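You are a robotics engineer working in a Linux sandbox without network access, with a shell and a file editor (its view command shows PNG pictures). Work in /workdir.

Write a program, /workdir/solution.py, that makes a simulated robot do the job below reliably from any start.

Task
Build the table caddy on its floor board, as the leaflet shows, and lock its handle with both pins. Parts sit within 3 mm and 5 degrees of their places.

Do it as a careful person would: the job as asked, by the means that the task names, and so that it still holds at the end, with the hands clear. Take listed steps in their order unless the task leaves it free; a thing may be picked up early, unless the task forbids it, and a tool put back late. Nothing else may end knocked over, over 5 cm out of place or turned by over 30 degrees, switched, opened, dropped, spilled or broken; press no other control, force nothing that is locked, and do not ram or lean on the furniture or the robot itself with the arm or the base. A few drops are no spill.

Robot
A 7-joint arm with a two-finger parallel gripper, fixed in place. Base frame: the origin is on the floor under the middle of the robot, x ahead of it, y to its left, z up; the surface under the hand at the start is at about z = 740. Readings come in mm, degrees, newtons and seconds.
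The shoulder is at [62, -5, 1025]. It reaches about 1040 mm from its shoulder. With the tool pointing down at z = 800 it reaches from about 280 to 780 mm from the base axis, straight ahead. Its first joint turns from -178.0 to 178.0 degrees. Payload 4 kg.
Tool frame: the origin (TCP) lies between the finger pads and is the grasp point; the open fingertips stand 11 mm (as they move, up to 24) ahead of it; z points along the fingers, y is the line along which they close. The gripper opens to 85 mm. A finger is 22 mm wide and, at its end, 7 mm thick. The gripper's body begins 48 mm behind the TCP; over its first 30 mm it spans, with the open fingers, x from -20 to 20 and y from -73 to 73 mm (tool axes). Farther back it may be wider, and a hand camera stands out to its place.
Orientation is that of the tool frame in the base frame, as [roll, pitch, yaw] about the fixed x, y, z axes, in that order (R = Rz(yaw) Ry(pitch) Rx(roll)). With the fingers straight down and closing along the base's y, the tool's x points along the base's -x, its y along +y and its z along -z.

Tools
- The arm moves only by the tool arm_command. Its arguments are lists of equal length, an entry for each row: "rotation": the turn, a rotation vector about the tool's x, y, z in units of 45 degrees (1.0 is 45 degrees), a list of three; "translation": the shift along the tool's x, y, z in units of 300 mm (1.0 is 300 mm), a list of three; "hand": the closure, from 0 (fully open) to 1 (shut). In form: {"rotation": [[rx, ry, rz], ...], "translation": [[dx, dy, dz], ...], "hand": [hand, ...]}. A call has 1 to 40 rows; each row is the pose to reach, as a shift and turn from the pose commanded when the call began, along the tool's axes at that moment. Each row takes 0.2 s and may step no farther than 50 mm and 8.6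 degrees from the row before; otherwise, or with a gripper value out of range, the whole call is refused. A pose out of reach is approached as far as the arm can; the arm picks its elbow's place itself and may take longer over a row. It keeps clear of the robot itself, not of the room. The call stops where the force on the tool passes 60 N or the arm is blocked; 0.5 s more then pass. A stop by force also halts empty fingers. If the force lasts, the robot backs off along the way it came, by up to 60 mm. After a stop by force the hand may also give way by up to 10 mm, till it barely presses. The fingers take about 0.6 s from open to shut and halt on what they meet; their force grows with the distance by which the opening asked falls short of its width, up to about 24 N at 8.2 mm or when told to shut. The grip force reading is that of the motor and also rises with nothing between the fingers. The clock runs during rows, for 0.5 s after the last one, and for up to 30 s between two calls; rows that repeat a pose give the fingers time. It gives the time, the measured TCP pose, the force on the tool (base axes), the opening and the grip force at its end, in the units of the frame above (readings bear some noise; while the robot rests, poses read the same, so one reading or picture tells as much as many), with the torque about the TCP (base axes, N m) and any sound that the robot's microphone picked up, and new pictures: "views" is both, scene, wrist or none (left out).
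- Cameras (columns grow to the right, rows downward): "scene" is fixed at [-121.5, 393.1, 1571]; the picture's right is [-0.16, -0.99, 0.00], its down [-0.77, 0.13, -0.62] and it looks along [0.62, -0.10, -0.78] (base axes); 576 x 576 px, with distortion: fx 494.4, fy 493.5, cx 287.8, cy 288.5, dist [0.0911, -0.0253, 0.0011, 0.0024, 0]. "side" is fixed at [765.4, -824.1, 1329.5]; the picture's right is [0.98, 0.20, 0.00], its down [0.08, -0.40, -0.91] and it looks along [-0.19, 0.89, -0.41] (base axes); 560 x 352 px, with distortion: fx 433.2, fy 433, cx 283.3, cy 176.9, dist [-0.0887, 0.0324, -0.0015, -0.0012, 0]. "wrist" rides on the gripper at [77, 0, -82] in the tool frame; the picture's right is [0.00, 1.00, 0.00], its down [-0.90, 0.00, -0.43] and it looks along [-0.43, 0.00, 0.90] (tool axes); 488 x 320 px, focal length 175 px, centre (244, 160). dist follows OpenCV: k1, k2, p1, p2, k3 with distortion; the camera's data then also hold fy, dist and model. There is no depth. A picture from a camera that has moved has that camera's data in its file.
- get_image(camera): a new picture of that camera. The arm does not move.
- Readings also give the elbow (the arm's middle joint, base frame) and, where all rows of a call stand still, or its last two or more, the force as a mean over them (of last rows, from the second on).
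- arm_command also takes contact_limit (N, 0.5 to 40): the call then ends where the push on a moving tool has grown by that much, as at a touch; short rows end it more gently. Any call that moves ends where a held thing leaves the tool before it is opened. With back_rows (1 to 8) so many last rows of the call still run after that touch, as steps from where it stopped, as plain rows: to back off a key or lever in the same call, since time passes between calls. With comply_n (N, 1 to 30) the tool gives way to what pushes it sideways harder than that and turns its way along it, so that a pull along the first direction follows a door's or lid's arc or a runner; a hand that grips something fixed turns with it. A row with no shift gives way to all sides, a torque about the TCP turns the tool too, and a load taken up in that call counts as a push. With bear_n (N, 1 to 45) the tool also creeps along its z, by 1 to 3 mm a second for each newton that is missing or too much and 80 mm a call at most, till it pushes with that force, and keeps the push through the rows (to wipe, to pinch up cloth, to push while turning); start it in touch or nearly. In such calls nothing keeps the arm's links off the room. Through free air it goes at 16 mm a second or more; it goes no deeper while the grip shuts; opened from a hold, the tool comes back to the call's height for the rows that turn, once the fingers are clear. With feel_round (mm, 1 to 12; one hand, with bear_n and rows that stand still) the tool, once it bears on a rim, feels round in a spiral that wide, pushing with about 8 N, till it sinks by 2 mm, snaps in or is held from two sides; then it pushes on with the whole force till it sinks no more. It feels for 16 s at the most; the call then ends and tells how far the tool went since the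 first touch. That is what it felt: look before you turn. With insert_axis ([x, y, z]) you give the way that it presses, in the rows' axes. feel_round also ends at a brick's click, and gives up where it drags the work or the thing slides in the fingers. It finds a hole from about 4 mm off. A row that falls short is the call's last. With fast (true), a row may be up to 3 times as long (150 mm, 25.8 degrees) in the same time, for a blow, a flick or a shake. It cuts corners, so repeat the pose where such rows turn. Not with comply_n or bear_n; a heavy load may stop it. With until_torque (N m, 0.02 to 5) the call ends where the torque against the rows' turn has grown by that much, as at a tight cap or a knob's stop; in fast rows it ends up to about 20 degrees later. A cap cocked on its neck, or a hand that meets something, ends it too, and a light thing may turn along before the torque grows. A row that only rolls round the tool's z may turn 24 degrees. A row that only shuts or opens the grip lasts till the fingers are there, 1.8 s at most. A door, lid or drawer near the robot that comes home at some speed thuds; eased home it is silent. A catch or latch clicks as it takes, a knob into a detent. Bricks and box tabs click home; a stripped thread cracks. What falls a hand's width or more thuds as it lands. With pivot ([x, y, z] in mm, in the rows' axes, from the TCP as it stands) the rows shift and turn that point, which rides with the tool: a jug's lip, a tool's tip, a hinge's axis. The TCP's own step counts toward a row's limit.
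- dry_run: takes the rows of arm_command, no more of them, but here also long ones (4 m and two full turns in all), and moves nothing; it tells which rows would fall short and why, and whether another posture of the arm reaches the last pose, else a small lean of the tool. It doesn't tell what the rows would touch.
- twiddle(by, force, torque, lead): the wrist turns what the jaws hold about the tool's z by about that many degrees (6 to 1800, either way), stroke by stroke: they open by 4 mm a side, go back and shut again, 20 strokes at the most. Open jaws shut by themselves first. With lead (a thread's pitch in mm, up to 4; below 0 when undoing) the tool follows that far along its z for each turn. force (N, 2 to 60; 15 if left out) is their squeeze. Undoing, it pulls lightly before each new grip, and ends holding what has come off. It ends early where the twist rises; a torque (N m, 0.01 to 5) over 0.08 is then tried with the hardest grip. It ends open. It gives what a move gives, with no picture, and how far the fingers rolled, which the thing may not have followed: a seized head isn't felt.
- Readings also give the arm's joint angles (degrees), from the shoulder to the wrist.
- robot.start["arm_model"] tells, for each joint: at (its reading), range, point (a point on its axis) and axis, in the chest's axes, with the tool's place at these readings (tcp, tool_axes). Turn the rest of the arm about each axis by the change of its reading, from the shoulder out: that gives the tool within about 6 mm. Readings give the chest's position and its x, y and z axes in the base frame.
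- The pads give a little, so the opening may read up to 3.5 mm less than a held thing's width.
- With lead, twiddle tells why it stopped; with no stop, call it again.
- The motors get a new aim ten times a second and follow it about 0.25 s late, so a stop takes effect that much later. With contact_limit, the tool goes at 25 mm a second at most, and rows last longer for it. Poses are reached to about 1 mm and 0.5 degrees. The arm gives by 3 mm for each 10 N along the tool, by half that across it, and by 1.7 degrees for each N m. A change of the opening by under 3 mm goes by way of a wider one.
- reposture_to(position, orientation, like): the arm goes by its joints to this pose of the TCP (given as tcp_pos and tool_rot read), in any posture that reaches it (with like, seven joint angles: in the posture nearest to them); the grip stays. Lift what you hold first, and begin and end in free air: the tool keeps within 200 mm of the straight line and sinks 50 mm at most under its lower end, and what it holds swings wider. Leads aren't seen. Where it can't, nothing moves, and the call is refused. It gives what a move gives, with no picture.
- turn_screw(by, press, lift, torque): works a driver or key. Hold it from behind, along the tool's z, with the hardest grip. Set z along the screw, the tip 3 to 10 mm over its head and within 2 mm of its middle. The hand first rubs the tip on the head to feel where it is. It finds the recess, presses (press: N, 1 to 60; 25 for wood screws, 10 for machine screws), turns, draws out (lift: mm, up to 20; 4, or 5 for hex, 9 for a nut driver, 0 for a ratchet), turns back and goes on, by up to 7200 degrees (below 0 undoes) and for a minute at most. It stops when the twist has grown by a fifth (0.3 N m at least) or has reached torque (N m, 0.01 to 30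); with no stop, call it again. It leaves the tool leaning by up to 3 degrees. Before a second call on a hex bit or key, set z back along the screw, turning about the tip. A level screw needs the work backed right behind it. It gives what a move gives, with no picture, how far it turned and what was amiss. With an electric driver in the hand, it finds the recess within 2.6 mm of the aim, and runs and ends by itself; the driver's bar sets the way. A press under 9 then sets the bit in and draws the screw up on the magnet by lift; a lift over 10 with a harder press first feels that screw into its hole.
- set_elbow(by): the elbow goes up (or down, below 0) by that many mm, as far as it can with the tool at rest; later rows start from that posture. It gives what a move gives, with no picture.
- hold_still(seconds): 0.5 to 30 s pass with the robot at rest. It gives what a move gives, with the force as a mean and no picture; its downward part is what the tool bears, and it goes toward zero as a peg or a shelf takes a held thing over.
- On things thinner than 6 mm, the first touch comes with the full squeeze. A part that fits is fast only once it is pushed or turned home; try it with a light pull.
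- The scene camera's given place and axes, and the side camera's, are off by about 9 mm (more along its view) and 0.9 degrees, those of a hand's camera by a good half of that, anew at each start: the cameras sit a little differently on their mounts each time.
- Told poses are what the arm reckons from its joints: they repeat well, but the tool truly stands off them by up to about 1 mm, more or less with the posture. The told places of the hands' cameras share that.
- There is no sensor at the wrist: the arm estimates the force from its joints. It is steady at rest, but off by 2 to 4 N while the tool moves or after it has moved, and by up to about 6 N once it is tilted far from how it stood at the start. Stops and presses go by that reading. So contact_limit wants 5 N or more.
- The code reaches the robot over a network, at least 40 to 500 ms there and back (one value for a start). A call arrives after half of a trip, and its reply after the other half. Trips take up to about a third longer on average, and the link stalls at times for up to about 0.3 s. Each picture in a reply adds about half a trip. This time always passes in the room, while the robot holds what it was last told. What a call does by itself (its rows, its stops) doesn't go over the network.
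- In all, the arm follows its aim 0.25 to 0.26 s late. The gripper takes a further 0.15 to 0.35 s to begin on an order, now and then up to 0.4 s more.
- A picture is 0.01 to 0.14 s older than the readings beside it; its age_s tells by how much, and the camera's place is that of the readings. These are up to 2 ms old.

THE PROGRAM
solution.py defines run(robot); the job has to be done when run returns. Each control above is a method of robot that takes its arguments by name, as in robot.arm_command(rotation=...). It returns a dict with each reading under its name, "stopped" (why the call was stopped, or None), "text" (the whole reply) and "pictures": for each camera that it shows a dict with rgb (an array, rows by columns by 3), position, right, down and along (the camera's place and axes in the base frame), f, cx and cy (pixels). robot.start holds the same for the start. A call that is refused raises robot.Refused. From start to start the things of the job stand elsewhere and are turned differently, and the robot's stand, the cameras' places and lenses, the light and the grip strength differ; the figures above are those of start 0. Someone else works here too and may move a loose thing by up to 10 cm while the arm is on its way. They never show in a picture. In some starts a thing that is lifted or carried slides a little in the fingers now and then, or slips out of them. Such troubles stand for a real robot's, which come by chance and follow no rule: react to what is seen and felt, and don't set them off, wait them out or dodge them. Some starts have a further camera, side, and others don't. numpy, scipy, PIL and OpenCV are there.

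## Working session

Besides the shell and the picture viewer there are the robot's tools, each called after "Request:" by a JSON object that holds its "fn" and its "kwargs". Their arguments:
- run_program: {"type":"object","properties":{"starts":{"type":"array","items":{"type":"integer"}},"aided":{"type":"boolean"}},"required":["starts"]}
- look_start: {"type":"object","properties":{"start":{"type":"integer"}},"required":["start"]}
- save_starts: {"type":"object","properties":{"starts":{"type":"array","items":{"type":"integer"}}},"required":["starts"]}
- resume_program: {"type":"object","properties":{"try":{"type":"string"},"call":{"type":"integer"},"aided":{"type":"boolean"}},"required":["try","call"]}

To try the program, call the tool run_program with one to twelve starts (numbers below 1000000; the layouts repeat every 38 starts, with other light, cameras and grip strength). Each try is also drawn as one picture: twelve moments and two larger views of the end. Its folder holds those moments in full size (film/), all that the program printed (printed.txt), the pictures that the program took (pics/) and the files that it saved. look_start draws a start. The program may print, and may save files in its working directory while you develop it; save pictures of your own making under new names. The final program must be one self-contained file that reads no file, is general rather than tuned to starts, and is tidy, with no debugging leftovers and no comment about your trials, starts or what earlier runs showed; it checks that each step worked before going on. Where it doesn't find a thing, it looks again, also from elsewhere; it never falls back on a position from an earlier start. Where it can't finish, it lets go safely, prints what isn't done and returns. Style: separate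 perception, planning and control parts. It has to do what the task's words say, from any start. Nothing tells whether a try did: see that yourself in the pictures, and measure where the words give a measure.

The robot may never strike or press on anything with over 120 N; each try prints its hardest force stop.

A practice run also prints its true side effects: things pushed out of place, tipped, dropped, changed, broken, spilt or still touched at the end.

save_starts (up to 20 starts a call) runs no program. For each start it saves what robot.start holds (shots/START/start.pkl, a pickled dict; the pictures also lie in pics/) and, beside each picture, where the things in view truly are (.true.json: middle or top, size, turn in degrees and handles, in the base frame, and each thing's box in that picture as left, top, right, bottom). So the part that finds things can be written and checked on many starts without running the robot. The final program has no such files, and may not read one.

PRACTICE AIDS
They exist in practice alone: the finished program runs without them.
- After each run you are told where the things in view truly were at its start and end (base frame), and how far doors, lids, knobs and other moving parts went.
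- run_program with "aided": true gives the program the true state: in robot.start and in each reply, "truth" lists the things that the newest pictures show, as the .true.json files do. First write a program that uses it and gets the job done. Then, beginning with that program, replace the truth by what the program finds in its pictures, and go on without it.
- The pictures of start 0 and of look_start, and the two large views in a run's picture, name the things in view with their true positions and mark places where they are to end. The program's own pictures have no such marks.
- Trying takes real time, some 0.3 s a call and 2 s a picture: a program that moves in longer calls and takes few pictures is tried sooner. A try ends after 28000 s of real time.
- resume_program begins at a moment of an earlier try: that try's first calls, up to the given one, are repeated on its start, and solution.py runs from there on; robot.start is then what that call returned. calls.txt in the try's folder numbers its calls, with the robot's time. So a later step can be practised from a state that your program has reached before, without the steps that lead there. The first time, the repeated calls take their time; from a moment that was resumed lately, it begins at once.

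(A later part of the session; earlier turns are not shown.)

```bash
cd /workdir && cat src/e_plan.py
```

```text
# ======================================================================================
# Planning
# ======================================================================================

POINTING_DOWN = turn(X * 180)
FINGER_ROOMS = (10.0, 6.0, 3.5)     # on each side of a part before the fingers close, the widest that fits
HOLDER_DEPTH = {END_BOARD: TENON, RAIL: 12.0, DIVIDER: 12.0, PIN: PIN_SHANK, BAR: 0.0}
PALM_ROOM = Boxes.span((-28, 28), (-24, 24), (-70, -40))


class Reach:
    """What the arm can reach with its elbow up."""

    def __init__(self, start):
        model = start["arm_model"]
        points = np.array(model["point"]) + start["chest position"]
        self.shoulder = np.append(points[0, :2], points[1, 2])
        self.upper_arm = np.linalg.norm(points[3] - points[1])
        self.forearm = np.linalg.norm(points[5] - points[3])
        self.hand = np.linalg.norm(np.add(model["tcp"], start["chest position"]) - points[5])

    def joints(self, tools):
        """Places of the wrist and the elbow for an array of tool poses."""
        wrist = tools[:, :3, 3] - self.hand * tools[:, :3, 2]
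        length = np.linalg.norm(wrist - self.shoulder, axis=1, keepdims=True)
        outward = (wrist - self.shoulder) / length
        along = (self.upper_arm ** 2 - self.forearm ** 2 + length ** 2) / (2 * length)
        rise = np.sqrt(np.maximum(self.upper_arm ** 2 - along ** 2, 0))
        return wrist, self.shoulder + along * outward + rise * unit(Z - outward * outward[:, 2:])

    def judge(self, tools):
        """For each tool pose, the room left to the arm's limits (mm; a degree counts 3) and the last joint's angle."""
        wrist, elbow = self.joints(tools)
        fingers, forearm, offset = tools[:, :3, 2], unit(wrist - elbow), wrist - self.shoulder
        hinge = unit(np.cross(forearm, fingers))
        bend = np.degrees(np.arccos(np.clip(np.sum(forearm * fingers, axis=1), -1, 1)))
        twist = np.degrees(np.arccos(np.clip(np.sum(hinge * unit(np.cross(Z, offset)), axis=1), -1, 1)))
        roll = np.degrees(np.arctan2(np.sum(tools[:, :3, 0] * hinge, axis=1),
                                     np.sum(tools[:, :3, 0] * np.cross(fingers, hinge), axis=1)))
        length = np.linalg.norm(offset, axis=1)
        room = np.min([self.upper_arm + self.forearm - 15 - length, length - 300, 3 * (112 - bend), 3 * (bend - 18),
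                       3 * (135 - twist), np.linalg.norm(offset[:, :2], axis=1) - 230, 3 * (166 - np.abs(roll))], axis=0)
        return room, roll

    def forearm_boxes(self, tools):
        return Boxes.join(Boxes.beam(wrist, elbow, Z, 55, 65, 45) for wrist, elbow in zip(*self.joints(tools)))

    def azimuth(self, point):
        return bearing(point[:2] - self.shoulder[:2])

    def polar(self, radius, azimuth, z):
        return np.append(self.shoulder[:2], z) + turn(Z * azimuth) @ X * radius


class Grasp:
    """A pose of the tool in a part's frame, with the part's width there and how poor a hold it is."""

    def __init__(self, shape, tool, width, cost=0.0):
        self.tool, self.width, self.cost = tool, width, cost
        between = np.linspace(-40, fingertip(width), 30)[:, None, None] * Z + np.array([-14, 0, 14])[:, None] * X
        between = between.reshape(-1, 3)
        deepest = between[shape.boxes.distance_to(apply(tool, between)) < 1.5, 2].min(initial=10)
        self.standoff = max(42.0, fingertip(width) - deepest + 14)    # how far back the fingertips are clear of it


# Where a shape can be held: closing axis, width, points between the pads, how far the fingertips pass them, cost.
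GRIP_SITES = {
    END_BOARD: [(Y, 12, [(0, 0, 134), (0, 0, 112)], 16, 0.0), (X, 40, [(0, 0, 136)], 13, 0.4)],
    RAIL: [(Y, 8, [(x, 0, 5) for x in (-38, -20, 20, 38)], 13, 0.0),
           (Y, 8, [(x, 0, 9) for x in (-22, 22)], 7, 0.3), (Z, 36, [(x, 0, 0) for x in (-60, -22, 22, 60)], 10, 0.4)],
    DIVIDER: [(Y, 8, [(x, 0, 7) for x in (-22, 0, 22)], 10, 0.0), (Z, 36, [(x, 0, 0) for x in (-20, 0, 20)], 10, 0.4)],
    BAR: [(axis, 16, [(x, 0, 0) for x in (-75, -56, -38, -22, 22, 38, 56, 75)], 10, 0.0) for axis in (Y, Z)],
    PIN: [(X, 15.8, [(0, 0, 19)], 13, 0.0), (Y, 7.8, [(0, 0, 23)], 3, 0.6), (Y, 7.8, [(0, 0, 19)], 13, 0.3)],
}


@functools.cache
def grasps_of(shape):
    """All the ways to hold a shape, among them those that keep the fingers off whatever it lies on."""
    volume = shape.boxes.half.prod(1)
    balance = volume @ shape.boxes.centre / volume.sum()
    weight = 8 * volume.sum() * 6e-6
    grasps = []
    for axis, width, points, depth, site_cost in GRIP_SITES[shape]:
        tip, fingers, palm = fingertip(width), finger_boxes(width + 1), palm_boxes(width)
        pad = np.stack(np.meshgrid(np.arange(-10, 11, 2), [0], tip - np.arange(1, 37, 2)), axis=-1).reshape(-1, 3)
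        for point, angle in itertools.product(points, range(0, 360, 15)):
            approach = turn(axis * angle) @ np.roll(axis, 1)
            deep = pose(point + approach * (depth - tip), np.column_stack([np.cross(axis, approach), axis, approach]))
            tools = [deep]
            for ground in np.array([1, -1, 1, -1])[:, None] * np.repeat([np.roll(axis, 1), np.roll(axis, 2)], 2, axis=0):
                excess = (apply(deep, fingers.corners()) @ ground).max() - (shape.corners @ ground).max() + 1.2
                if excess > 0 and ground @ approach > -0.01:
                    tools.append(shifted(deep, -excess * ground))
            for tool in tools:
                touching = np.all([shape.boxes.distance_to(apply(tool, pad + side * (width / 2 - 0.4) * Y)) < 0.01
                                   for side in (-1, 1)], axis=0)
                if touching.sum() < 14 or fingers.moved(tool).clearance(shape.boxes) < 0.2:
                    continue
                contact = apply(tool, pad[touching])
                radius = np.linalg.norm(contact - contact.mean(0), axis=1).mean()
                cost = site_cost + 12 / touching.sum() + weight * np.linalg.norm(contact.mean(0) - balance) / radius / 25
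                for hand in (tool, tool @ flat(0, 0, 0, 180)):
                    if Boxes.join([palm, PALM_ROOM]).moved(hand).clearance(shape.boxes) > 0.5:
                        grasps.append(Grasp(shape, hand, width, cost))
    return grasps


class Station:
    """A place where a part can rest, and the straight way by which it gets there or leaves."""

    def __init__(self, local, parent=None, way_in=-Z, depth=0.0, run=None, cost=0.0):
        self.local, self.parent, self.cost = local, parent, cost
        self.local_way, self.depth = way_in, depth          # depth: how much of the way is inside a socket
        self.run = depth + 22 if run is None else run

    @property
    def pose(self):
        return self.parent.pose @ self.local if self.parent else self.local

    @property
    def way_in(self):
        return self.parent.pose[:3, :3] @ self.local_way if self.parent else self.local_way

    def short_of(self, distance):
        return shifted(self.pose, -distance * self.way_in)

    def twins(self, shape):
        return [Station(self.local @ twin, self.parent, self.local_way, self.depth, self.run, self.cost)
                for twin in shape.twins]


def tool_coordinates(tool):
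    """Position, swing away from pointing down, and turn about the vertical: six numbers that blend well."""
    axis = np.cross(-Z, tool[:3, 2])
    swing = unit(axis) * np.degrees(np.arctan2(np.linalg.norm(axis), -tool[2, 2]))
    return np.array([*tool[:3, 3], *swing[:2], bearing(turn(-swing) @ tool[:3, 0])])


def tool_pose(coordinates):
    x, y, z, swing_x, swing_y, yaw = coordinates
    return pose((x, y, z), turn((swing_x, swing_y, 0)) @ turn(Z * yaw) @ POINTING_DOWN)


def smooth_path(waypoints, step, turn_step=7.5):
    """Tool poses, one for each row, through waypoints in tool coordinates, eased at the ends and corners.

    `step` is the longest shift of a row: one number, or one for each leg.
    """
    waypoints = np.array(waypoints)
    legs = np.diff(waypoints, axis=0)
    rows = np.maximum(np.linalg.norm(legs[:, :3], axis=1) / step,
                      (np.linalg.norm(legs[:, 3:5], axis=1) + np.abs(legs[:, 5])) / turn_step)
    stamps = np.append(0, np.cumsum(rows + 1e-6))
    times = np.linspace(0, stamps[-1], int(np.ceil(stamps[-1])) + 1)
    samples = np.column_stack([np.interp(times, stamps, column) for column in waypoints.T])
    padded = np.vstack([samples[:1], samples, samples[-1:], samples[-1:]])
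    return np.array([tool_pose(c) for c in (padded[:-2] + padded[1:-1] + padded[2:]) / 3])


class Planner:
    """Chooses grasps, resting places and paths that the arm reaches and that touch nothing."""

    def __init__(self, scene, reach):
        self.scene, self.reach = scene, reach

    def obstacles(self, without=None):
        table = Boxes.span((-2000, 2000), (-2000, 2000), (TABLE_Z - 50, TABLE_Z))
        return Boxes.join([table] + [body.boxes().grown(10 if body.shape is LEAFLET else 0)
                                     for body in self.scene.things() if body is not without])

    def hand_room(self, tools, width, obstacles):
        """How well the hand clears the obstacles at these poses: 0 is barely, 2 and more is amply."""
        room = np.inf
        for boxes, needed in ((finger_boxes(width), 0.7), (palm_boxes(width), 5.0)):
            if room > 0:
                swept = Boxes.join(boxes.moved(tool) for tool in tools)
                room = min(room, swept.clearance(obstacles, 3 * needed) / needed - 1)
        return room

    def opening(self, tool, grasp, obstacles):
        """The opening with which the fingers can come to a grasp or leave it, and their room; 0 room if none."""
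        tools = [tool @ pose(-distance * Z) for distance in np.linspace(0, grasp.standoff, 4)]
        for rank, side in enumerate(FINGER_ROOMS):
            room = self.hand_room(tools, grasp.width + 2 * side, obstacles)
            if room > 0:
                break
        return grasp.width + 2 * side, max(room, 0) / (1 + rank)

    def costs(self, part, station, grasps):
        """What it costs to take or leave a part at a station with each grasp; infinite where it can't be done."""
        obstacles = self.obstacles(part)
        tools = station.pose @ np.array([grasp.tool for grasp in grasps])
        away, back = tools.copy(), tools.copy()
        away[:, :3, 3] -= station.run * station.way_in
        back[:, :3, 3] -= np.array([[grasp.standoff] for grasp in grasps]) * tools[:, :3, 2]
        margins, rolls = zip(*(self.reach.judge(t) for t in (tools, away, back)))
        margin = np.where(np.ptp(rolls, axis=0) < 90, np.min(margins, axis=0), -1)
        tilt = np.degrees(np.arccos(np.clip(-tools[:, 2, 2], -1, 1)))
        costs = np.full(len(grasps), np.inf)
        for i in np.nonzero((margin > 0) & (tilt < 93))[0]:
            way = np.linspace(0, station.run, 2 + int(station.run / 20))
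            room = self.hand_room([shifted(tools[i], -d * station.way_in) for d in way], grasps[i].width, obstacles)
            if room > 0:
                room = min(room, self.opening(tools[i], grasps[i], obstacles)[1])
            if room > 0 and self.reach.forearm_boxes(np.array([tools[i], away[i]])).clearance(obstacles) > 15:
                costs[i] = station.cost + tilt[i] / 60 + 1.5 * max(0, 1 - margin[i] / 45) ** 2 + 0.15 * (2 - room)
        return costs

    def cheapest(self, part, grasps, so_far, stations):
        """The best (cost, grasp, station), given what each grasp has cost so far."""
        usable = np.nonzero(np.isfinite(so_far))[0]
        best = (np.inf, None, None)
        for station in stations if len(usable) else []:
            costs = so_far[usable] + self.costs(part, station, [grasps[i] for i in usable])
            if costs.min() < best[0]:
                best = (costs.min(), grasps[usable[costs.argmin()]], station)
        return best

    def direct(self, part, source, goals):
        """The best way to bring a part from where it rests to one of the goals in one grasp."""
        grasps = grasps_of(part.shape)
        taking = np.array([grasp.cost for grasp in grasps]) + self.costs(part, source, grasps)
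        return self.cheapest(part, grasps, taking, [twin for goal in goals for twin in goal.twins(part.shape)])

    def by_way_of_rest(self, part, grasps, so_far, goals):
        """The best first move to a resting place from which one or two more grasps bring a part to a goal."""
        rests, every = self.rests(part), grasps_of(part.shape)
        if not rests:
            return np.inf, None, None
        holding = np.array([grasp.cost for grasp in every]) + 3
        at_rest = np.array([self.costs(part, rest, every) for rest in rests])
        finish = holding + np.min([self.costs(part, twin, every) for goal in goals for twin in goal.twins(part.shape)], axis=0)
        once = (at_rest + finish).min(1)
        twice = (at_rest + holding + (at_rest + once[:, None]).min(0)).min(1)
        for rest, onward in zip(rests, np.minimum(once, twice)):
            rest.cost += onward
        return self.cheapest(part, grasps, so_far, [rest for rest in rests if np.isfinite(rest.cost)])

    def free_spots(self, part, count):
        """Places on the table, among the things on it, that have most room around them."""
        things = [body for body in self.scene.things() if body is not part]
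        outline = cv2.convexHull(Boxes.join(body.boxes() for body in things).corners()[:, :2].astype(np.float32))
        grid = np.array([self.reach.polar(radius, azimuth, TABLE_Z + 5) for radius in range(380, 640, 30)
                         for azimuth in range(-90, 135, 3)])
        grid = grid[[cv2.pointPolygonTest(outline, tuple(spot[:2]), True) > 15 for spot in grid]]
        lying = Boxes.join(body.boxes() for body in things)
        standing = Boxes.join(body.boxes() for body in things if body.shape.wood != "board")
        room, ground = lying.distance_to(grid), np.full(len(grid), TABLE_Z)
        for kit in self.scene.kits.values():
            inside = (kit.shape.high[:2] - np.abs(apply(inverse(kit.pose), grid)[:, :2])).min(1)
            holders = Boxes.join([standing, kit.boxes().subset(slice(1, None))])
            on_board = np.minimum(inside + 15, holders.distance_to(grid + 9 * Z))
            room, ground = np.where(inside > 15, on_board, room), np.where(inside > 15, kit.pose[2, 3], ground)
        merit = np.minimum(room, 60) + 0.3 * np.minimum(standing.distance_to(grid + 60 * Z), 200)
        spots = []
        for _ in range(count):
            best = merit.argmax()
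            spots.append((grid[best, :2], ground[best]))
            merit[np.linalg.norm(grid - grid[best], axis=1) < 110] = -np.inf
        return spots

    def rests(self, part):
        """Places where a part can be put down to take it in another grasp."""
        shape, stations = part.shape, []
        turns = [(rotation @ twin[:3, :3], 0.0) for rotation in resting_turns(shape)[:2] for twin in shape.twins]
        if shape in (RAIL, DIVIDER, BAR):
            turns += [(turn(Y * angle), 1.0) for angle in (90, -90)]
        turns = list({tuple(np.round(rotation[2]) + 0): (rotation, cost) for rotation, cost in turns}.values())
        others = Boxes.join(body.boxes() for body in self.scene.things() if body is not part)
        for (spot, ground), (rotation, cost), yaw in itertools.product(self.free_spots(part, 3), turns, range(0, 360, 45)):
            frame = resting_pose(shape, turn(Z * yaw) @ rotation, ground, spot)
            if shape.boxes.moved(shifted(frame, 6 * Z)).clearance(others) > 5:
                stations.append(Station(frame, cost=cost))
        for name, (own_shape, kit, local) in PARTS.items():
            holder = Station(local, self.scene.kits[kit], depth=HOLDER_DEPTH[own_shape], cost=0.5)
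            if own_shape is shape and shape.boxes.moved(holder.pose).clearance(
                    Boxes.join(body.boxes() for body in self.scene.parts.values() if body is not part)) > 2:
                stations += holder.twins(shape)
        return stations

    def route(self, start, goal, width, part=None, roll=None):
        """The lowest free path between two tool poses, with `part` in the hand if given; None if there is none."""
        obstacles = self.obstacles(part)
        moving = hand_boxes(width)
        if part:
            moving = Boxes.join([moving, part.shape.boxes.moved(self.scene.in_hand(part))])
        first, last = tool_coordinates(start), tool_coordinates(goal)
        at_ends = [moving.moved(tool).clearance(obstacles) - 1 for tool in (start, goal)]
        options = itertools.product((0, 25, 50, 80, 110, 140, 180, 220, 270, 320), (0, 50, 120), (0, -360, 360))
        for lift, inward, extra in sorted(options, key=lambda option: option[0] + 1.2 * option[1]):
            last[5] = first[5] + wrap(last[5] - first[5]) + extra
            height = max(min(first[2], last[2]) + lift, first[2], last[2]) if lift else None
            waypoints = [first, last]
            if lift:
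                waypoints[1:1] = [np.r_[end[:2] - inward * unit(end[:2] - self.reach.shoulder[:2]), height, end[3:]]
                                  for end in (first, last)]
            elif inward:
                continue
            speed = 28 if part else 38
            path = smooth_path(waypoints, np.clip(np.linalg.norm(np.diff(waypoints, axis=0)[:, :3], axis=1) / 4, 10, speed))
            if self.passable(path, start, roll, moving, obstacles, at_ends):
                return path
        return None

    def passable(self, path, start, roll, moving, obstacles, at_ends):
        rooms, rolls = self.reach.judge(np.concatenate([start[None], path]))
        rolls = np.unwrap(rolls, period=360)
        if roll is not None:
            rolls += 360 * round((roll - rolls[0]) / 360)
        allowed = np.abs(rolls) <= max(168, abs(rolls[0]) + 1)
        if not allowed.all() or abs(rolls[-1]) > 180 or rooms.min() < min(-6, rooms[0] - 3, rooms[-1] - 3):
            return False
        for tool in path[np.argsort(np.abs(np.arange(len(path)) - len(path) / 2))]:
            needed = min(20, *(clear + 0.12 * np.linalg.norm(tool[:3, 3] - end[:3, 3])
                               for clear, end in zip(at_ends, (start, path[-1]))))
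            if moving.moved(tool).clearance(obstacles, 20) < needed:
                return False
        return self.reach.forearm_boxes(path[::2]).clearance(obstacles) > 10
```

```bash
cd /workdir && cat src/f_control.py src/g_job.py x_debug.py build.py dev.py
```

```text
# ======================================================================================
# Control
# ======================================================================================

class Trouble(Exception):
    """A step did not go as it should."""


class Moved(Trouble):
    """A thing is not where it was thought to be."""

    def __init__(self, body):
        super().__init__(f"the {body.name} is not where it was")
        self.body = body


class GiveUp(Exception):
    """The job cannot be finished."""


LOOKOUT_Z = 1060.0
RETRY_OFFSETS = [(0, 0), (0, 0), (1.2, 0), (-1.2, 0), (0, 1.2), (0, -1.2), (2.4, 0), (-2.4, 0)]


class Arm:
    """The robot's arm and hand. Every move is given from the measured pose, so that errors don't add up."""

    def __init__(self, robot):
        self.robot, self.closure, self.hand = robot, 0.0, Body("hand", None)
        self.note(robot.start)

    def note(self, reply):
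        self.pose = pose(reply["tcp_pos"], Rotation.from_euler("xyz", reply["tool_rot"], degrees=True).as_matrix())
        self.hand.local = self.pose
        self.width = float(np.clip(reply["width"], 0, FULL_OPENING))
        self.force = np.array(reply["force"], float)
        self.joints, self.elbow = reply["joint angles"], np.array(reply["elbow"], float)
        self.stopped = reply.get("stopped")

    def follow(self, path, **options):
        """Goes through these tool poses, a row each. Returns False if the arm was stopped on the way."""
        path, origin = list(path), self.pose
        while path:
            rows = [inverse(origin) @ tool for tool in path[:40]]
            turns = [turn_vector(row[:3, :3]) for row in rows]
            count = next((i for i, vector in enumerate(turns) if np.linalg.norm(vector) > 165), len(rows))
            self.note(self.robot.arm_command(
                rotation=[(vector / 45).tolist() for vector in turns[:count]],
                translation=[(row[:3, 3] / 300).tolist() for row in rows[:count]],
                hand=[self.closure] * count, views="none", **options))
            if self.stopped:
                return False
            origin, path = path[count - 1], path[count:]
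        return True

    def glide(self, goal, step=15.0, **options):
        """A straight move."""
        first, last = tool_coordinates(self.pose), tool_coordinates(goal)
        last[5] = first[5] + wrap(last[5] - first[5])
        return self.follow(smooth_path([first, last], step, 4.0), **options)

    def settle(self, goal, tries=2):
        """Takes up what friction in the joints has left of a move."""
        for _ in range(tries):
            distance, angle = gap(self.pose, goal)
            if distance > 0.35 or angle > 0.15:
                self.glide(goal)

    def set_opening(self, width):
        self.closure = float(np.interp(width, (0, 8.3, 17.3, 25.3, 41.9, 67.8, FULL_OPENING), (1, 0.9, 0.8, 0.7, 0.5, 0.2, 0)))
        self.follow([self.pose] * 3)

    def rest(self):
        self.note(self.robot.hold_still(seconds=0.5))

    def picture(self, camera):
        return self.robot.get_image(camera=camera)["pictures"][camera]


class Worker:
    """The skills: looking, travelling, taking a part and putting it somewhere."""

    def __init__(self, robot):
        self.arm, self.reach = Arm(robot), Reach(robot.start)
        self.scene = Scene(robot.start, self.arm.hand)
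        self.planner = Planner(self.scene, self.reach)
        self.held, self.grasp = None, None
        self.first_views = [self.view(name, picture) for name, picture in robot.start["pictures"].items()]

    # ---- looking

    def view(self, name, picture):
        tool = self.arm.pose
        boxes = hand_boxes(round(self.arm.width)).grown(1.5).moved(tool)
        if name == "wrist":
            eye = np.array([picture["position"]], float)
            boxes = boxes.subset([boxes.subset(i).distance_to(eye)[0] > 8 for i in range(len(boxes.centre))])
        else:
            ends = (apply(tool, -self.reach.hand * Z), self.reach.shoulder)
            boxes = Boxes.join([boxes] + [Boxes.beam(end, self.arm.elbow, Z, 55, 55, 45) for end in ends])
        return self.scene.view(name, picture, boxes)

    def look(self, cameras=None):
        self.arm.rest()
        return [self.view(name, self.arm.picture(name)) for name in cameras or self.scene.mounts]

    def lookout(self, spot, height, roll):
        """A tool pose over a spot, drawn in as far as the arm needs, with the last joint at about `roll`."""
        azimuth = self.reach.azimuth(spot)
        radius = max(np.linalg.norm(spot[:2] - self.reach.shoulder[:2]), 340)
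        while True:
            tool = pose(self.reach.polar(radius, azimuth, height), turn(Z * (azimuth + roll)) @ POINTING_DOWN)
            if self.reach.judge(tool[None])[0][0] > 35 or radius < 340:
                return tool
            radius -= 15

    def look_from_above(self, spot, roll, cameras=None):
        self.travel(self.lookout(spot, LOOKOUT_Z, roll))
        return self.look(cameras)

    def seek(self, body, views):
        """Finds a thing that is not where it was thought to be, looking from further places if need be."""
        spot, views = body.middle() if body.lineage()[-1] is not self.scene.hand else self.arm.pose[:3, 3], list(views)
        if views and self.scene.find(body, views, spot, 160):
            return
        for swing, roll in ((0, 80), (0, -80), (-22, 140), (22, -140), (-40, 0), (40, 0)):
            with contextlib.suppress(Trouble):
                views += self.look_from_above(apply(flat(0, 0, 0, swing), spot), roll)
            recent = [view for view in views if view.name == "wrist"] + [v for v in views[-3:] if v.name != "wrist"]
            if self.scene.find(body, recent, spot, 260 if swing == 0 else 520):
                return
        raise GiveUp(f"the {body.name} is nowhere to be seen")

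    def check_on(self, body, views):
        """Makes sure that a thing at rest is where it is thought to be; if not, finds it and raises Trouble."""
        before = body.pose
        if not self.scene.follow_up(body, views):
            raise Moved(body)
        distance, angle = gap(before, body.pose)
        if distance > 7 or angle > 5:
            raise Trouble(f"the {body.name} has shifted")

    # ---- moving

    def travel(self, goal):
        """Takes the hand to a pose through free air."""
        path = self.planner.route(self.arm.pose, goal, round(self.arm.width), self.held, self.arm.joints[6])
        if path is None:
            raise Trouble("no free way for the arm")
        arrived = self.arm.follow(path)
        self.check_hold()
        distance, angle = gap(self.arm.pose, goal)
        if not arrived or distance > 8 or angle > 4:
            raise Trouble(f"the arm did not get through ({self.arm.stopped})")

    def feel_to(self, goal, limit=8.0):
        """A straight move that ends at a touch. Returns how far it fell short."""
        self.arm.glide(goal, step=5.0, contact_limit=limit)
        self.check_hold()
        return gap(self.arm.pose, goal)[0]

    def check_hold(self):
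        if self.held and abs(self.arm.width - self.grasp.width) > 2.5:
            part, self.held = self.held, None
            part.put(part.pose)
            self.scene.placed.discard(part)
            raise Trouble(f"the {part.name} has left the fingers")

    def carrying(self, frame):
        """The tool pose that brings the held part to this pose."""
        return frame @ inverse(self.scene.in_hand(self.held))

    # ---- taking and putting

    def take(self, part, grasp, source):
        arm, scene = self.arm, self.scene
        opening = self.planner.opening(part.pose @ grasp.tool, grasp, self.planner.obstacles(part))[0]
        arm.set_opening(opening)
        self.travel(part.pose @ grasp.tool @ pose(-grasp.standoff * Z))
        self.check_on(part, self.look())
        tool = part.pose @ grasp.tool
        arm.glide(tool @ pose((8 - grasp.standoff) * Z))
        if self.feel_to(tool @ pose(-8 * Z)) > 3 or self.feel_to(tool) > 3:
            arm.glide(tool @ pose(-grasp.standoff * Z))
            raise Trouble(f"the fingers met something on the way to the {part.name}")
        arm.settle(tool)
        miss = inverse(tool) @ arm.pose
        arm.set_opening(0)
        if abs(arm.width - grasp.width) > 2:
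            arm.set_opening(opening)
            arm.glide(tool @ pose(-grasp.standoff * Z))
            raise Trouble(f"the fingers missed the {part.name}")
        unmoved = pose(miss[:3, 3] * (1, 0, 1), turn(turn_vector(miss[:3, :3]) * Y))    # the pads centre the part
        scene.grip.local, part.parent, part.local = np.eye(4), scene.grip, inverse(grasp.tool @ unmoved)
        self.held, self.grasp = part, grasp
        if source.run:
            arm.glide(shifted(arm.pose, -source.run * source.way_in), step=6.0)
            self.check_hold()

    def line_up(self, station):
        """Measures the held part and its station, and brings the part to just before the way in."""
        for _ in range(4):
            views = self.look()
            self.check_hold()
            if not self.scene.follow_hold(self.held, views):
                raise Trouble(f"the {self.held.name} is not seen where it should be in the fingers")
            if station.parent:
                self.check_on(station.parent, views)
            goal = self.carrying(station.short_of(station.depth + 5))
            distance, angle = gap(self.arm.pose, goal)
            self.arm.glide(goal, step=6.0)
            if distance < 2 and angle < 0.8:
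                return

    def push_in(self, station, offset):
        """Moves the held part along its way in till it meets something. Returns how far it is from its place."""
        stages = np.append(np.arange(station.depth + 1.5, 4, -16.5), -4)
        for distance in stages:
            goal = shifted(self.carrying(station.short_of(distance)), offset)
            if self.feel_to(goal, 9.0) > 3 and distance > 0:
                break
            if distance > station.depth:
                self.arm.settle(goal)
        return (station.pose - self.held.pose)[:3, 3] @ station.way_in

    def put(self, station):
        """Brings the held part to a station and lets go of it there."""
        part = self.held
        self.travel(self.carrying(station.short_of(station.run)))
        for x, y in RETRY_OFFSETS:
            self.line_up(station)
            if self.push_in(station, station.pose[:3, :3] @ (x, y, 0)) < 2.0:
                return self.let_go(station)
            self.arm.glide(shifted(self.carrying(station.short_of(station.depth + 5)), 3 * Z), step=6.0)
        raise Trouble(f"the {part.name} does not go in")

    def slide(self, station):
        """Pushes the held bar along its length into a hole, and on to a station."""
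        self.line_up(station)
        for distance in np.append(np.arange(station.depth + 1.5, station.depth - 16, -16.5), np.linspace(station.depth - 15, 0, 4)[1:]):
            if self.feel_to(self.carrying(station.short_of(distance)), 7.0) > 3:
                break
            if distance == station.depth - 15:
                self.check_on(station.parent, self.look())
        views = self.look()
        self.scene.follow_hold(self.held, views)
        self.check_on(station.parent, views)
        self.arm.settle(self.carrying(station.pose))
        self.let_go(station)

    def let_go(self, station):
        part, self.held = self.held, None
        tool = self.arm.pose
        part.put(station.pose, station.parent)
        self.scene.placed.add(part)
        self.arm.set_opening(self.planner.opening(tool, self.grasp, self.planner.obstacles(part))[0])
        self.arm.glide(tool @ pose(-self.grasp.standoff * Z), step=10.0)


# ======================================================================================
# The job
# ======================================================================================

class Job(Worker):
    """The leaflet's steps, in their order."""

    def survey(self):
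        """Finds everything on the table and corrects the cameras' places."""
        scene, arm = self.scene, self.arm
        camera = next(view for view in self.first_views if view.name == "scene").pose
        spot = apply(camera, Z * (TABLE_Z - camera[2, 3]) / camera[2, 2])
        seed = flat(0, 0, TABLE_Z - FLOOR.low[2])
        spot = propose(self.first_views, scene.usual, [(FLOOR, np.eye(4))], seed, spot, 450, Boxes.join([]), 1)[0][1][:3, 3]
        arm.glide(shifted(arm.pose, max(0, LOOKOUT_Z - arm.pose[2, 3]) * Z), step=30)
        self.straighten_arm()
        side = np.sign(arm.joints[6])
        views = []
        for swing, roll in ((0, 150), (-8, 70), (8, -70)):
            views += self.look_from_above(apply(flat(0, 0, 0, swing * side), spot) * (0.9 if swing == 0 else 1), roll * side)
        if not scene.align_cameras(views, spot):
            raise GiveUp("the floor board is nowhere to be seen")
        for body in (scene.kits["end kit"], scene.leaflet, scene.kits["rail kit"], scene.bar):
            if not scene.find(body, views, scene.floor.middle(), 520):
                body.put(scene.floor.pose)
                self.seek(body, views)
            scene.calibrate(views)
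        for roll in (-140, -50, 45, 140):
            with contextlib.suppress(Trouble):
                self.travel(self.lookout(scene.floor.middle(), 900, roll * side))
                views += self.look(["wrist"])
        scene.calibrate(views)

    def straighten_arm(self):
        joints = self.arm.joints
        if joints[1] < 0 or abs(joints[4]) > 45:
            azimuth = self.reach.azimuth(self.arm.pose[:3, 3])
            self.arm.note(self.arm.robot.reposture_to(
                position=self.arm.pose[:3, 3].tolist(), orientation=[180, 0, azimuth + 120], like=[azimuth, 20, 0, 80, 0, 80, 120]))

    def source_of(self, part):
        return Station(part.pose, depth=HOLDER_DEPTH[part.shape] if part.parent else 0)

    def fill(self, shape, seats):
        """Puts parts of one shape into their seats, the hardest seat first."""
        seats = list(seats)
        while seats:
            spare = [p for p in self.scene.parts.values() if p.shape is shape and self.scene.floor not in p.lineage()]
            plans = [min(((*self.planner.direct(part, self.source_of(part), [seat]), part, seat) for part in spare),
                         key=lambda plan: plan[0]) for seat in seats]
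            cost, grasp, station, part, seat = max(plans, key=lambda plan: plan[0])
            if grasp is None:
                raise GiveUp(f"no way to bring the {part.name} to its place")
            self.take(part, grasp, self.source_of(part))
            self.put(station)
            self.check_on(part, self.look())
            seats.remove(seat)

    def build(self):
        floor, bar = self.scene.floor, self.scene.bar
        self.fill(END_BOARD, [Station(flat(x, 0, 0, 90), floor, depth=TENON) for x in (-SLOT_X, SLOT_X)])
        self.fill(RAIL, [Station(flat(0, y, RAIL_Z), floor, depth=36) for y in (-RAIL_Y, RAIL_Y)])
        self.fill(DIVIDER, [Station(flat(0, 0, RAIL_Z, 90), floor, depth=36)])
        entries = [Station(flat(-side * SLOT_X, 0, HOLE_Z), floor, side * X, depth=131) for side in (1, -1)]
        cost, grasp, station = self.planner.direct(bar, self.source_of(bar), entries)
        self.take(bar, grasp, self.source_of(bar))
        self.travel(self.carrying(station.short_of(station.run)))
        self.slide(station)
        self.check_on(bar, self.look())
        home = Station(shifted(station.local, SLOT_X * station.local_way), floor, station.local_way, depth=36, run=SLOT_X)
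        source = Station(bar.pose, run=0)
        grasps = grasps_of(BAR)
        taking = np.array([g.cost for g in grasps]) + self.planner.costs(bar, source, grasps)
        cost, grasp, home = self.planner.cheapest(bar, grasps, taking, [home])
        self.take(bar, grasp, source)
        self.slide(home)
        bar.local = flat(0, 0, HOLE_Z)
        self.check_on(bar, self.look())
        self.fill(PIN, [Station(flat(x, 0, 8, 90), bar, depth=PIN_SHANK) for x in (-PIN_X, PIN_X)])
        self.look_from_above(floor.middle(), 0)


def run(robot):
    job = Job(robot)
    job.survey()
    job.build()
import pickle, time, traceback, sys
np.set_printoptions(suppress=True,precision=2,linewidth=200)
_LOG=open('log.txt','w'); _D={'n':0,'truth':None,'t':0,'calls':0,'pics':0}
def _p(*a): print(f"[{_D['calls']:3d} {_D['t']:5.0f}]",*a,file=_LOG,flush=True)
def _p6(T): return np.r_[T[:3,3],turn_vector(T[:3,:3])]
class _Robot:
    def __init__(s,r): s.r=r; s.start=r.start; s.Refused=r.Refused
    def __getattr__(s,k):
        f=getattr(s.r,k)
        def g(**kw):
            rep=f(**kw); _D['calls']+=1; _D['t']=rep.get('time',_D['t']) or _D['t']
            if rep.get('truth'): _D['truth']=rep['truth']
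            if k!='get_image':
                snd=[l for l in rep['text'].splitlines() if 'sound' in l.lower() or 'heard' in l.lower()]
                if rep.get('stopped') or snd or (k=='arm_command' and 'contact_limit' in kw): _p('   ',k,len(kw.get('hand',[])),np.array(rep['tcp_pos']),'F',np.array(rep['force']),'w',rep['width'],(rep.get('stopped') or '')[:70],snd or '')
            return rep
        return g
_NAMES={END_BOARD:'end board',RAIL:'side rail',DIVIDER:'short divider',BAR:'handle bar',PIN:'locking pin',FLOOR:'caddy floor'}
def _err(b):
    c=[t for t in _D['truth'] or [] if t['name']==_NAMES.get(b.shape)]
    if not c: return ''
    t=min(c,key=lambda t:np.linalg.norm(t['centre']-b.middle())); return f"err {np.round(b.middle()-t['centre'],1)} tilt {t['tilt']}"
def _overlay(views,bodies,scene,tag):
    ims=[]
    for v in views[:3]:
        S=EdgeSamples(v,bodies,solids_of(scene.things())); s=2 if v.name=='wrist' else 4
        im=cv2.resize(v.rgb,None,fx=s,fy=s,interpolation=cv2.INTER_CUBIC)
        if S.count:
            off,con=S.measure(1.5)
            for p,o,c in zip(S.pixels,off,con):
                q=(p+0.5)*s-0.5; cv2.circle(im,(int(q[0]*16),int(q[1]*16)),12,(0,255,0) if abs(o)<0.7 and c>0.04 else (255,0,255),-1,cv2.LINE_AA,4)
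        if v.name!='wrist':
            c=np.clip(v.project(bodies[-1].middle())[0],80,v.size-80).astype(int); im=im[(c[1]-80)*s:(c[1]+80)*s,(c[0]-70)*s:(c[0]+70)*s]
        ims.append(cv2.copyMakeBorder(im,0,max(0,640-im.shape[0]),0,0,0)[:640])
    cv2.imwrite(f"o{_D['calls']:03d}_{tag}.jpg",np.hstack(ims)[...,::-1],[1,88])
def _state(scene):
    B=[scene.hand,scene.grip,scene.floor,scene.leaflet,*scene.kits.values(),*scene.parts.values()]
    return dict(bodies={b.name:(b.local.copy(),b.parent.name if b.parent else None,b in scene.placed) for b in B},mounts={n:m.local.copy() for n,m in scene.mounts.items()},usual=scene.usual)
def _dump(scene,views,tag,extra):
    vs=[dict(name=v.name,png=cv2.imencode('.png',v.rgb)[1],told=v.told,focal=v.focal,centre=v.centre,dist=v.distortion,boxes=(v.robot_boxes.centre,v.robot_boxes.half,v.robot_boxes.axes)) for v in views]
    pickle.dump(dict(state=_state(scene),views=vs,truth=_D['truth'],extra=extra),open(f"d{_D['calls']:03d}_{tag}.pkl",'wb'))
def _wrap(cls,name,pre=None,post=None):
    f=getattr(cls,name)
    def g(self,*a,**k):
        x=pre(self,*a,**k) if pre else None
        r=f(self,*a,**k)
        if post: post(self,x,r,*a,**k)
        return r
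    setattr(cls,name,g)
def _sup(s,views,bodies): return ' '.join(f'{v.name[:2]}{a:.2f}/{n}' for v in views[:3] for a,n in [s.support([v],bodies)])
def _pre_up(s,b,views,*a,**k): _dump(s,views,'up',b.name); return b.pose
def _post_up(s,x,r,b,views,*a,**k):
    _p('follow_up',b.name,r,'moved',_p6(inverse(x)@b.pose),_sup(s,views,[b]),_err(b)); _overlay(views,s.family(b.lineage()[-1])[:-1]+[s.family(b.lineage()[-1])[-1]],s,'up')
def _pre_hold(s,b,views,*a,**k): _dump(s,views,'hold',b.name)
def _post_hold(s,x,r,b,views,*a,**k): _p('hold',b.name,r,'grip',_p6(s.grip.local),_sup(s,views,[b]),_err(b)); _overlay(views,[b],s,'hold')
_wrap(Scene,'follow_up',_pre_up,_post_up); _wrap(Scene,'follow_hold',_pre_hold,_post_hold)
_wrap(Scene,'find',lambda s,b,views,*a,**k:_dump(s,views,'find',(b.name,a)) if _D['calls']>40 else None,lambda s,x,r,b,views,*a,**k:_p('find',b.name,r,_p6(b.pose),f'{s.support(views,[b])[0]:.2f}',_err(b)))
def _desc(s,g,part): return f'w{g.width:.0f} tip{np.round(apply(g.tool,Z*fingertip(g.width)))} tilt{np.degrees(np.arccos(min(1,-(part@g.tool)[2,2]))):.0f}'
_wrap(Worker,'take',lambda s,part,g,src:_p('TAKE',part.name,_desc(s,g,part.pose)),lambda s,x,r,*a:_p('  taken w',s.arm.width,np.array(s.arm.joints)))
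_wrap(Worker,'put',lambda s,st:_p('PUT',st.parent and st.parent.name,_p6(st.local),_desc(s,s.grasp,st.pose)))
_wrap(Worker,'slide',lambda s,st:_p('SLIDE',_p6(st.local),_desc(s,s.grasp,st.pose)))
_wrap(Worker,'push_in',None,lambda s,x,r,st,*a:_p('  pushed: short',round(r,1),'off',_p6(inverse(st.pose)@s.held.pose),np.array(s.arm.joints)))
_ti=Trouble.__init__
def _tinit(s,*a): Exception.__init__(s,*a); _p('TROUBLE',*a)
Trouble.__init__=_tinit
_run=run
def run(robot):
    t=time.process_time()
    try: _run(_Robot(robot))
    except Exception: _p(traceback.format_exc()); print(traceback.format_exc()[-300:])
    _p('cpu',time.process_time()-t)
import glob,sys
s=''.join(open(f).read() for f in sorted(glob.glob('/workdir/src/[a-z]_*.py'))).rstrip()+'\n'
for extra in sys.argv[1:]: s+='\n\n'+open(extra).read()
open('/workdir/solution.py','w').write(s); compile(s,'solution.py','exec'); print(len(s.splitlines()),'lines')
import glob,pickle,sys,time
exec(''.join(open(f).read() for f in sorted(glob.glob('/workdir/src/[a-z]_*.py'))))
from tl import start,truth
from sheet import sheet
np.set_printoptions(suppress=True,precision=2,linewidth=170)
CAM_IN_TOOL=None
def tool_of(r): return pose(r['tcp_pos'],Rotation.from_euler('xyz',r['tool_rot'],degrees=True).as_matrix())
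def overlay(view,bodies,everything=None,s=3,crop=None,meas=False):
    im=cv2.resize(view.rgb,None,fx=s,fy=s,interpolation=cv2.INTER_CUBIC)
    S=EdgeSamples(view,bodies,solids_of(everything or bodies))
    if S.count:
        off,con=S.measure(1.5)
        for p,o,c in zip(S.pixels,off,con):
            q=(p+0.5)*s-0.5
            cv2.circle(im,(int(round(q[0]*16)),int(round(q[1]*16))),10,(0,255,0) if abs(o)<0.6 and c>0.04 else (255,0,255),-1,cv2.LINE_AA,4)
        if crop=='auto':
            lo=np.maximum(S.pixels.min(0)-12,0).astype(int); hi=(S.pixels.max(0)+12).astype(int); crop=(lo[0],lo[1],hi[0],hi[1])
    if crop is not None and crop!='auto': im=im[crop[1]*s:crop[3]*s,crop[0]*s:crop[2]*s]
    return im
def p6(T): return np.r_[T[:3,3],turn_vector(T[:3,:3])]
def true_bodies(i):
    t=truth(i); B={}
    f=t['caddy floor'][0]; B['floor']=Body('floor',FLOOR,flat(*f['centre'][:2],756,f['yaw']))
    e=t['end board']; d=t['short divider'][0]; mid=np.mean([x['centre'] for x in e],0); 
    for yaw in (d['yaw'],d['yaw']+180):
        K=flat(*d['centre'][:2],749,yaw)@flat(30,85,0)
        if np.linalg.norm(apply(K,(-27.5,45,0))[:2]-mid[:2])<30: B['end kit']=Body('end kit',END_KIT,K)
    r=t['side rail']; mid=np.mean([x['centre'] for x in r],0); yaw=wrap(2*(r[0]['yaw']-90+45))/2-45
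    B['rail kit']=Body('rail kit',RAIL_KIT,flat(*mid[:2],749,yaw)@flat(-44,0,0))
    for n,(sh,k,loc) in PARTS.items(): B[n]=Body(n,sh,loc.copy(),B[k])
    if 'handle bar' in t:
        b=t['handle bar'][0]; B['bar']=Body('bar',BAR,flat(*b['centre'],b['yaw']))
    return B
```

```bash
cd /workdir && ls runs runs/008_start0 | head -120; cat runs/008_start0/log.txt | cut -c1-200 | grep -v 'arm_command' | tail -70
```

```text
runs:
003_start0
004_start24
005_start2
006_start16
006_start19
006_start21
006_start22
006_start26
006_start3
006_start30
006_start33
006_start34
006_start37
006_start5
006_start8
007_start0
008_start0

runs/008_start0:
calls.txt
d034_up.pkl
d046_hold.pkl
d046_up.pkl
d051_hold.pkl
d051_up.pkl
d062_up.pkl
d068_up.pkl
d080_hold.pkl
d080_up.pkl
d085_hold.pkl
d085_up.pkl
d096_up.pkl
d102_up.pkl
d114_hold.pkl
d114_up.pkl
d119_hold.pkl
d119_up.pkl
d132_up.pkl
d138_up.pkl
d150_hold.pkl
d150_up.pkl
d155_hold.pkl
d155_up.pkl
d168_up.pkl
d174_up.pkl
d186_hold.pkl
d186_up.pkl
d191_hold.pkl
d191_up.pkl
d204_up.pkl
d210_up.pkl
d221_hold.pkl
d221_up.pkl
d226_hold.pkl
d226_up.pkl
d233_up.pkl
d240_hold.pkl
d240_up.pkl
d248_up.pkl
d255_up.pkl
d265_hold.pkl
d265_up.pkl
d270_hold.pkl
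d270_up.pkl
d277_up.pkl
d284_hold.pkl
d284_up.pkl
d292_up.pkl
d298_up.pkl
film
film.png
log.txt
o034_up.jpg
o046_hold.jpg
o046_up.jpg
o051_hold.jpg
o051_up.jpg
o062_up.jpg
o068_up.jpg
o080_hold.jpg
o080_up.jpg
o085_hold.jpg
o085_up.jpg
o096_up.jpg
o102_up.jpg
o114_hold.jpg
o114_up.jpg
o119_hold.jpg
o119_up.jpg
o132_up.jpg
o138_up.jpg
o150_hold.jpg
o150_up.jpg
o155_hold.jpg
o155_up.jpg
o168_up.jpg
o174_up.jpg
o186_hold.jpg
o186_up.jpg
o191_hold.jpg
o191_up.jpg
o204_up.jpg
o210_up.jpg
o221_hold.jpg
o221_up.jpg
o226_hold.jpg
o226_up.jpg
o233_up.jpg
o240_hold.jpg
o240_up.jpg
o248_up.jpg
o255_up.jpg
o265_hold.jpg
o265_up.jpg
o270_hold.jpg
o270_up.jpg
o277_up.jpg
o284_hold.jpg
o284_up.jpg
[132   197] TAKE side rail 2 w8 tip[-20.   0.  -8.] tilt0
[138   205] follow_up side rail 2 True moved [-0.18  0.16 -0.53 -0.05 -0.    0.01] sc0.98/53 wr1.00/143 si0.96/53 err [-0.3 -0.9 -0.6] tilt 0
[145   217]   taken w 7.9 [ 3.4 58.6  1.4 53.2 -0.8 68.  35.4]
[145   217] PUT floor board [ 0. 42. 42.  0.  0.  0.] w8 tip[-20.   0.  -8.] tilt0
[150   224] hold side rail 2 True grip [-0.15  0.54 -1.72 -0.06  0.52 -0.13] sc0.93/77 wr0.86/115 si0.81/23 err [-0.  -0.9 -0.6] tilt 1
[150   224] follow_up floor board True moved [ 0.36 -0.22 -0.39 -0.04  0.02  0.02] sc0.93/71 wr0.68/56 si0.92/39 err [-0.1 -1.3 -0.6] tilt 0
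[155   228] hold side rail 2 True grip [-0.16  0.4  -1.74 -0.    0.37 -0.12] sc0.95/76 wr1.00/115 si0.84/19 err [ 0.4 -0.9 -0.1] tilt 0
[155   228] follow_up floor board True moved [ 0.31  0.03  0.23  0.    0.01 -0.04] sc0.93/85 wr0.96/57 si0.92/39 err [-0.  -1.  -0.4] tilt 0
[162   239]   pushed: short 0.4 off [0.17 0.09 0.43 0.07 0.14 0.31] [33.7 43.5 -8.5 88.8  7.8 48.6 25.2]
[168   244] follow_up side rail 2 True moved [-0.01  0.36  0.03 -0.15 -0.    0.18] sc0.99/77 wr1.00/143 si0.72/18 err [-0.8 -1.6 -0.4] tilt 0
[168   244] TAKE divider w8 tip[ 0.  0. -3.] tilt0
[174   252] follow_up divider True moved [-0.18  0.86  0.62  0.21 -0.05 -0.04] sc0.93/14 wr1.00/76 si0.90/10 err [ 0.3 -0.3 -0.3] tilt 0
[181   264]   taken w 7.9 [ 58.8  42.9 -26.8  93.6  24.2  49.1  46.1]
[181   264] PUT floor board [ 0.  0. 42.  0.  0. 90.] w8 tip[ 0.  0. -3.] tilt0
[186   272] hold divider True grip [-0.4   0.75  0.57  0.03  0.68  0.05] sc1.00/18 wr0.96/48 si1.00/22 err [-0.5 -0.6 -1. ] tilt 0
[186   272] follow_up floor board True moved [ 0.22  0.1   0.42  0.02  0.03 -0.03] sc0.96/85 wr0.88/83 si0.97/39 err [-0.4 -0.8  0. ] tilt 0
[191   276] hold divider True grip [-0.25  0.99  0.38 -0.03  0.43  0.02] sc1.00/18 wr0.98/50 si1.00/21 err [-0.2 -0.3 -0.8] tilt 1
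[191   276] follow_up floor board True moved [-0.15  0.05  0.04  0.03 -0.01  0.01] sc0.93/83 wr0.97/82 si0.97/39 err [-0.5 -0.9  0.1] tilt 0
[198   286]   pushed: short -0.6 off [-0.57 -0.4  -0.63 -0.11  0.39  0.25] [ 43.1  46.8  12.7  80.  -11.5  54.5 -47.1]
[204   292] follow_up divider True moved [-0.49  0.   -0.15 -0.11 -0.03  0.13] sc1.00/25 wr1.00/78 si0.89/16 err [ 0.  -1.  -0.1] tilt 0
[204   292] TAKE handle bar w16 tip[38.  0. -7.] tilt2
[210   300] follow_up handle bar True moved [-0.86 -0.33  0.44  0.32 -0.06  0.08] sc0.96/55 wr0.96/108 si0.97/58 err [-0.4 -1.1 -0.1] tilt 0
[216   311]   taken w 15.8 [15.5 63.8  1.  45.6  0.7 69.9 21. ]
[217   318] SLIDE [-95.   0. 145.   0.   0. 180.] w16 tip[38.  0. -7.] tilt0
[221   319] hold handle bar True grip [ 1.83  0.04  0.56  0.03 -0.1  -0.17] sc0.97/84 wr0.97/64 si0.90/36 err [-0.1 -0.5 -0.4] tilt 1
[221   319] follow_up floor board True moved [ 0.36  0.42 -0.28 -0.03 -0.02  0.02] sc0.98/85 wr0.00/0 si0.94/35 err [-0.4 -0.6 -0.4] tilt 0
[226   323] hold handle bar True grip [ 1.69  0.28  0.79  0.01 -0.15 -0.16] sc0.96/84 wr0.95/64 si0.91/36 err [-0.2 -0.5 -0.7] tilt 1
[226   323] follow_up floor board True moved [ 0.03  0.18 -0.25 -0.01 -0.03  0.04] sc1.00/85 wr0.00/0 si0.94/35 err [-0.6 -0.5 -0.6] tilt 0
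[233   329] follow_up floor board True moved [ 0.12 -0.54 -0.14 -0.01 -0.02  0.01] sc0.96/85 wr0.00/0 si0.97/35 err [-0.  -0.6 -0.8] tilt 0
[240   339] hold handle bar True grip [ 1.77  0.44  1.32  0.01 -0.14 -0.06] sc0.96/83 wr1.00/54 si0.91/28 err [-0.1 -0.4 -1.2] tilt 0
[240   339] follow_up floor board True moved [ 0.67  0.39  0.07 -0.02  0.19 -0.09] sc0.87/84 wr1.00/20 si0.94/35 err [-0.2  0.2 -0.7] tilt 0
[248   348] follow_up handle bar True moved [-0.19  0.38 -0.5   0.06  0.15  0.22] sc0.99/87 wr1.00/96 si0.95/35 err [-0.8 -0.8 -0.9] tilt 0
[248   348] TAKE handle bar w16 tip[-56.   0. -10.] tilt0
[255   359] follow_up handle bar True moved [0.55 0.4  0.17 0.04 0.01 0.02] sc0.99/87 wr0.97/74 si0.99/34 err [-0.6 -1.4 -0.8] tilt 0
[261   369]   taken w 15.8 [29.2 36.1 -7.6 81.   4.8 63.  33. ]
[261   369] SLIDE [  0.   0. 145.   0.   0. 180.] w16 tip[-56.   0. -10.] tilt0
[265   370] hold handle bar True grip [-0.08  0.19 -0.1  -0.09 -0.    0.12] sc0.99/78 wr0.98/50 si1.00/22 err [-0.3 -1.3 -0.6] tilt 0
[265   370] follow_up floor board True moved [-0.01 -0.05  0.07 -0.01  0.    0.02] sc1.00/85 wr1.00/9 si0.91/35 err [-0.2 -1.1 -0.6] tilt 0
[270   375] hold handle bar True grip [-0.3   0.22  0.77 -0.13 -0.16  0.09] sc1.00/80 wr0.93/49 si0.99/24 err [-0.  -1.5 -1.4] tilt 0
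[270   375] follow_up floor board True moved [ 0.4  -0.07 -0.24 -0.01  0.02  0.  ] sc0.99/85 wr0.00/0 si0.97/35 err [ 0.  -0.8 -0.8] tilt 0
[277   381] follow_up floor board True moved [-0.63  0.31  0.06 -0.01  0.03 -0.09] sc0.96/85 wr0.77/26 si0.97/35 err [-0.5 -1.3 -0.7] tilt 0
[284   388] hold handle bar True grip [ 0.19  0.03  0.01 -0.1  -0.26 -0.01] sc0.95/69 wr0.84/41 si0.93/19 err [ 0.3 -1.3  0.2] tilt 0
[284   388] follow_up floor board True moved [ 1.1   0.17  0.49 -0.07  0.09 -0.05] sc0.91/85 wr1.00/26 si0.94/35 err [-0.3 -0.2 -0.2] tilt 0
[292   397] follow_up handle bar True moved [ 0.88 -0.14 -0.5  -0.11 -0.09  0.11] sc0.91/80 wr0.88/82 si0.87/25 err [ 1.2  4.  -0.7] tilt 0
[292   397] TAKE pin 2 w16 tip[ 0. -8.  6.] tilt0
[298   406] follow_up pin 2 False moved [0. 0. 0. 0. 0. 0.] sc0.89/9 wr0.39/18 si1.00/5 err [-0.2  0.2 -0.6] tilt 0
[298   406] TROUBLE the pin 2 is not where it was
[298   406] Traceback (most recent call last):
  File "solution.py", line 1615, in run
    try: _run(_Robot(robot))
         ~~~~^^^^^^^^^^^^^^^
  File "solution.py", line 1544, in run
    job.build()
    ~~~~~~~~~^^
  File "solution.py", line 1537, in build
    self.fill(PIN, [Station(flat(x, 0, 8, 90), bar, depth=PIN_SHANK) for x in (-PIN_X, PIN_X)])
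    ~~~~~~~~~^^^^^^^^^^^^^^^^^^^^^^^^^^^^^^^^^^^^^^^^^^^^^^^^^^^^^^^^^^^^^^^^^^^^^^^^^^^^^^^^^^
  File "solution.py", line 1512, in fill
    self.take(part, grasp, self.source_of(part))
    ~~~~~~~~~^^^^^^^^^^^^^^^^^^^^^^^^^^^^^^^^^^^
  File "solution.py", line 1592, in g
    r=f(self,*a,**k)
  File "solution.py", line 1379, in take
    self.check_on(part, self.look())
    ~~~~~~~~~~~~~^^^^^^^^^^^^^^^^^^^
  File "solution.py", line 1337, in check_on
    raise Moved(body)
<run_path>.Moved: the pin 2 is not where it was

[298   406] cpu 37.468114985
```

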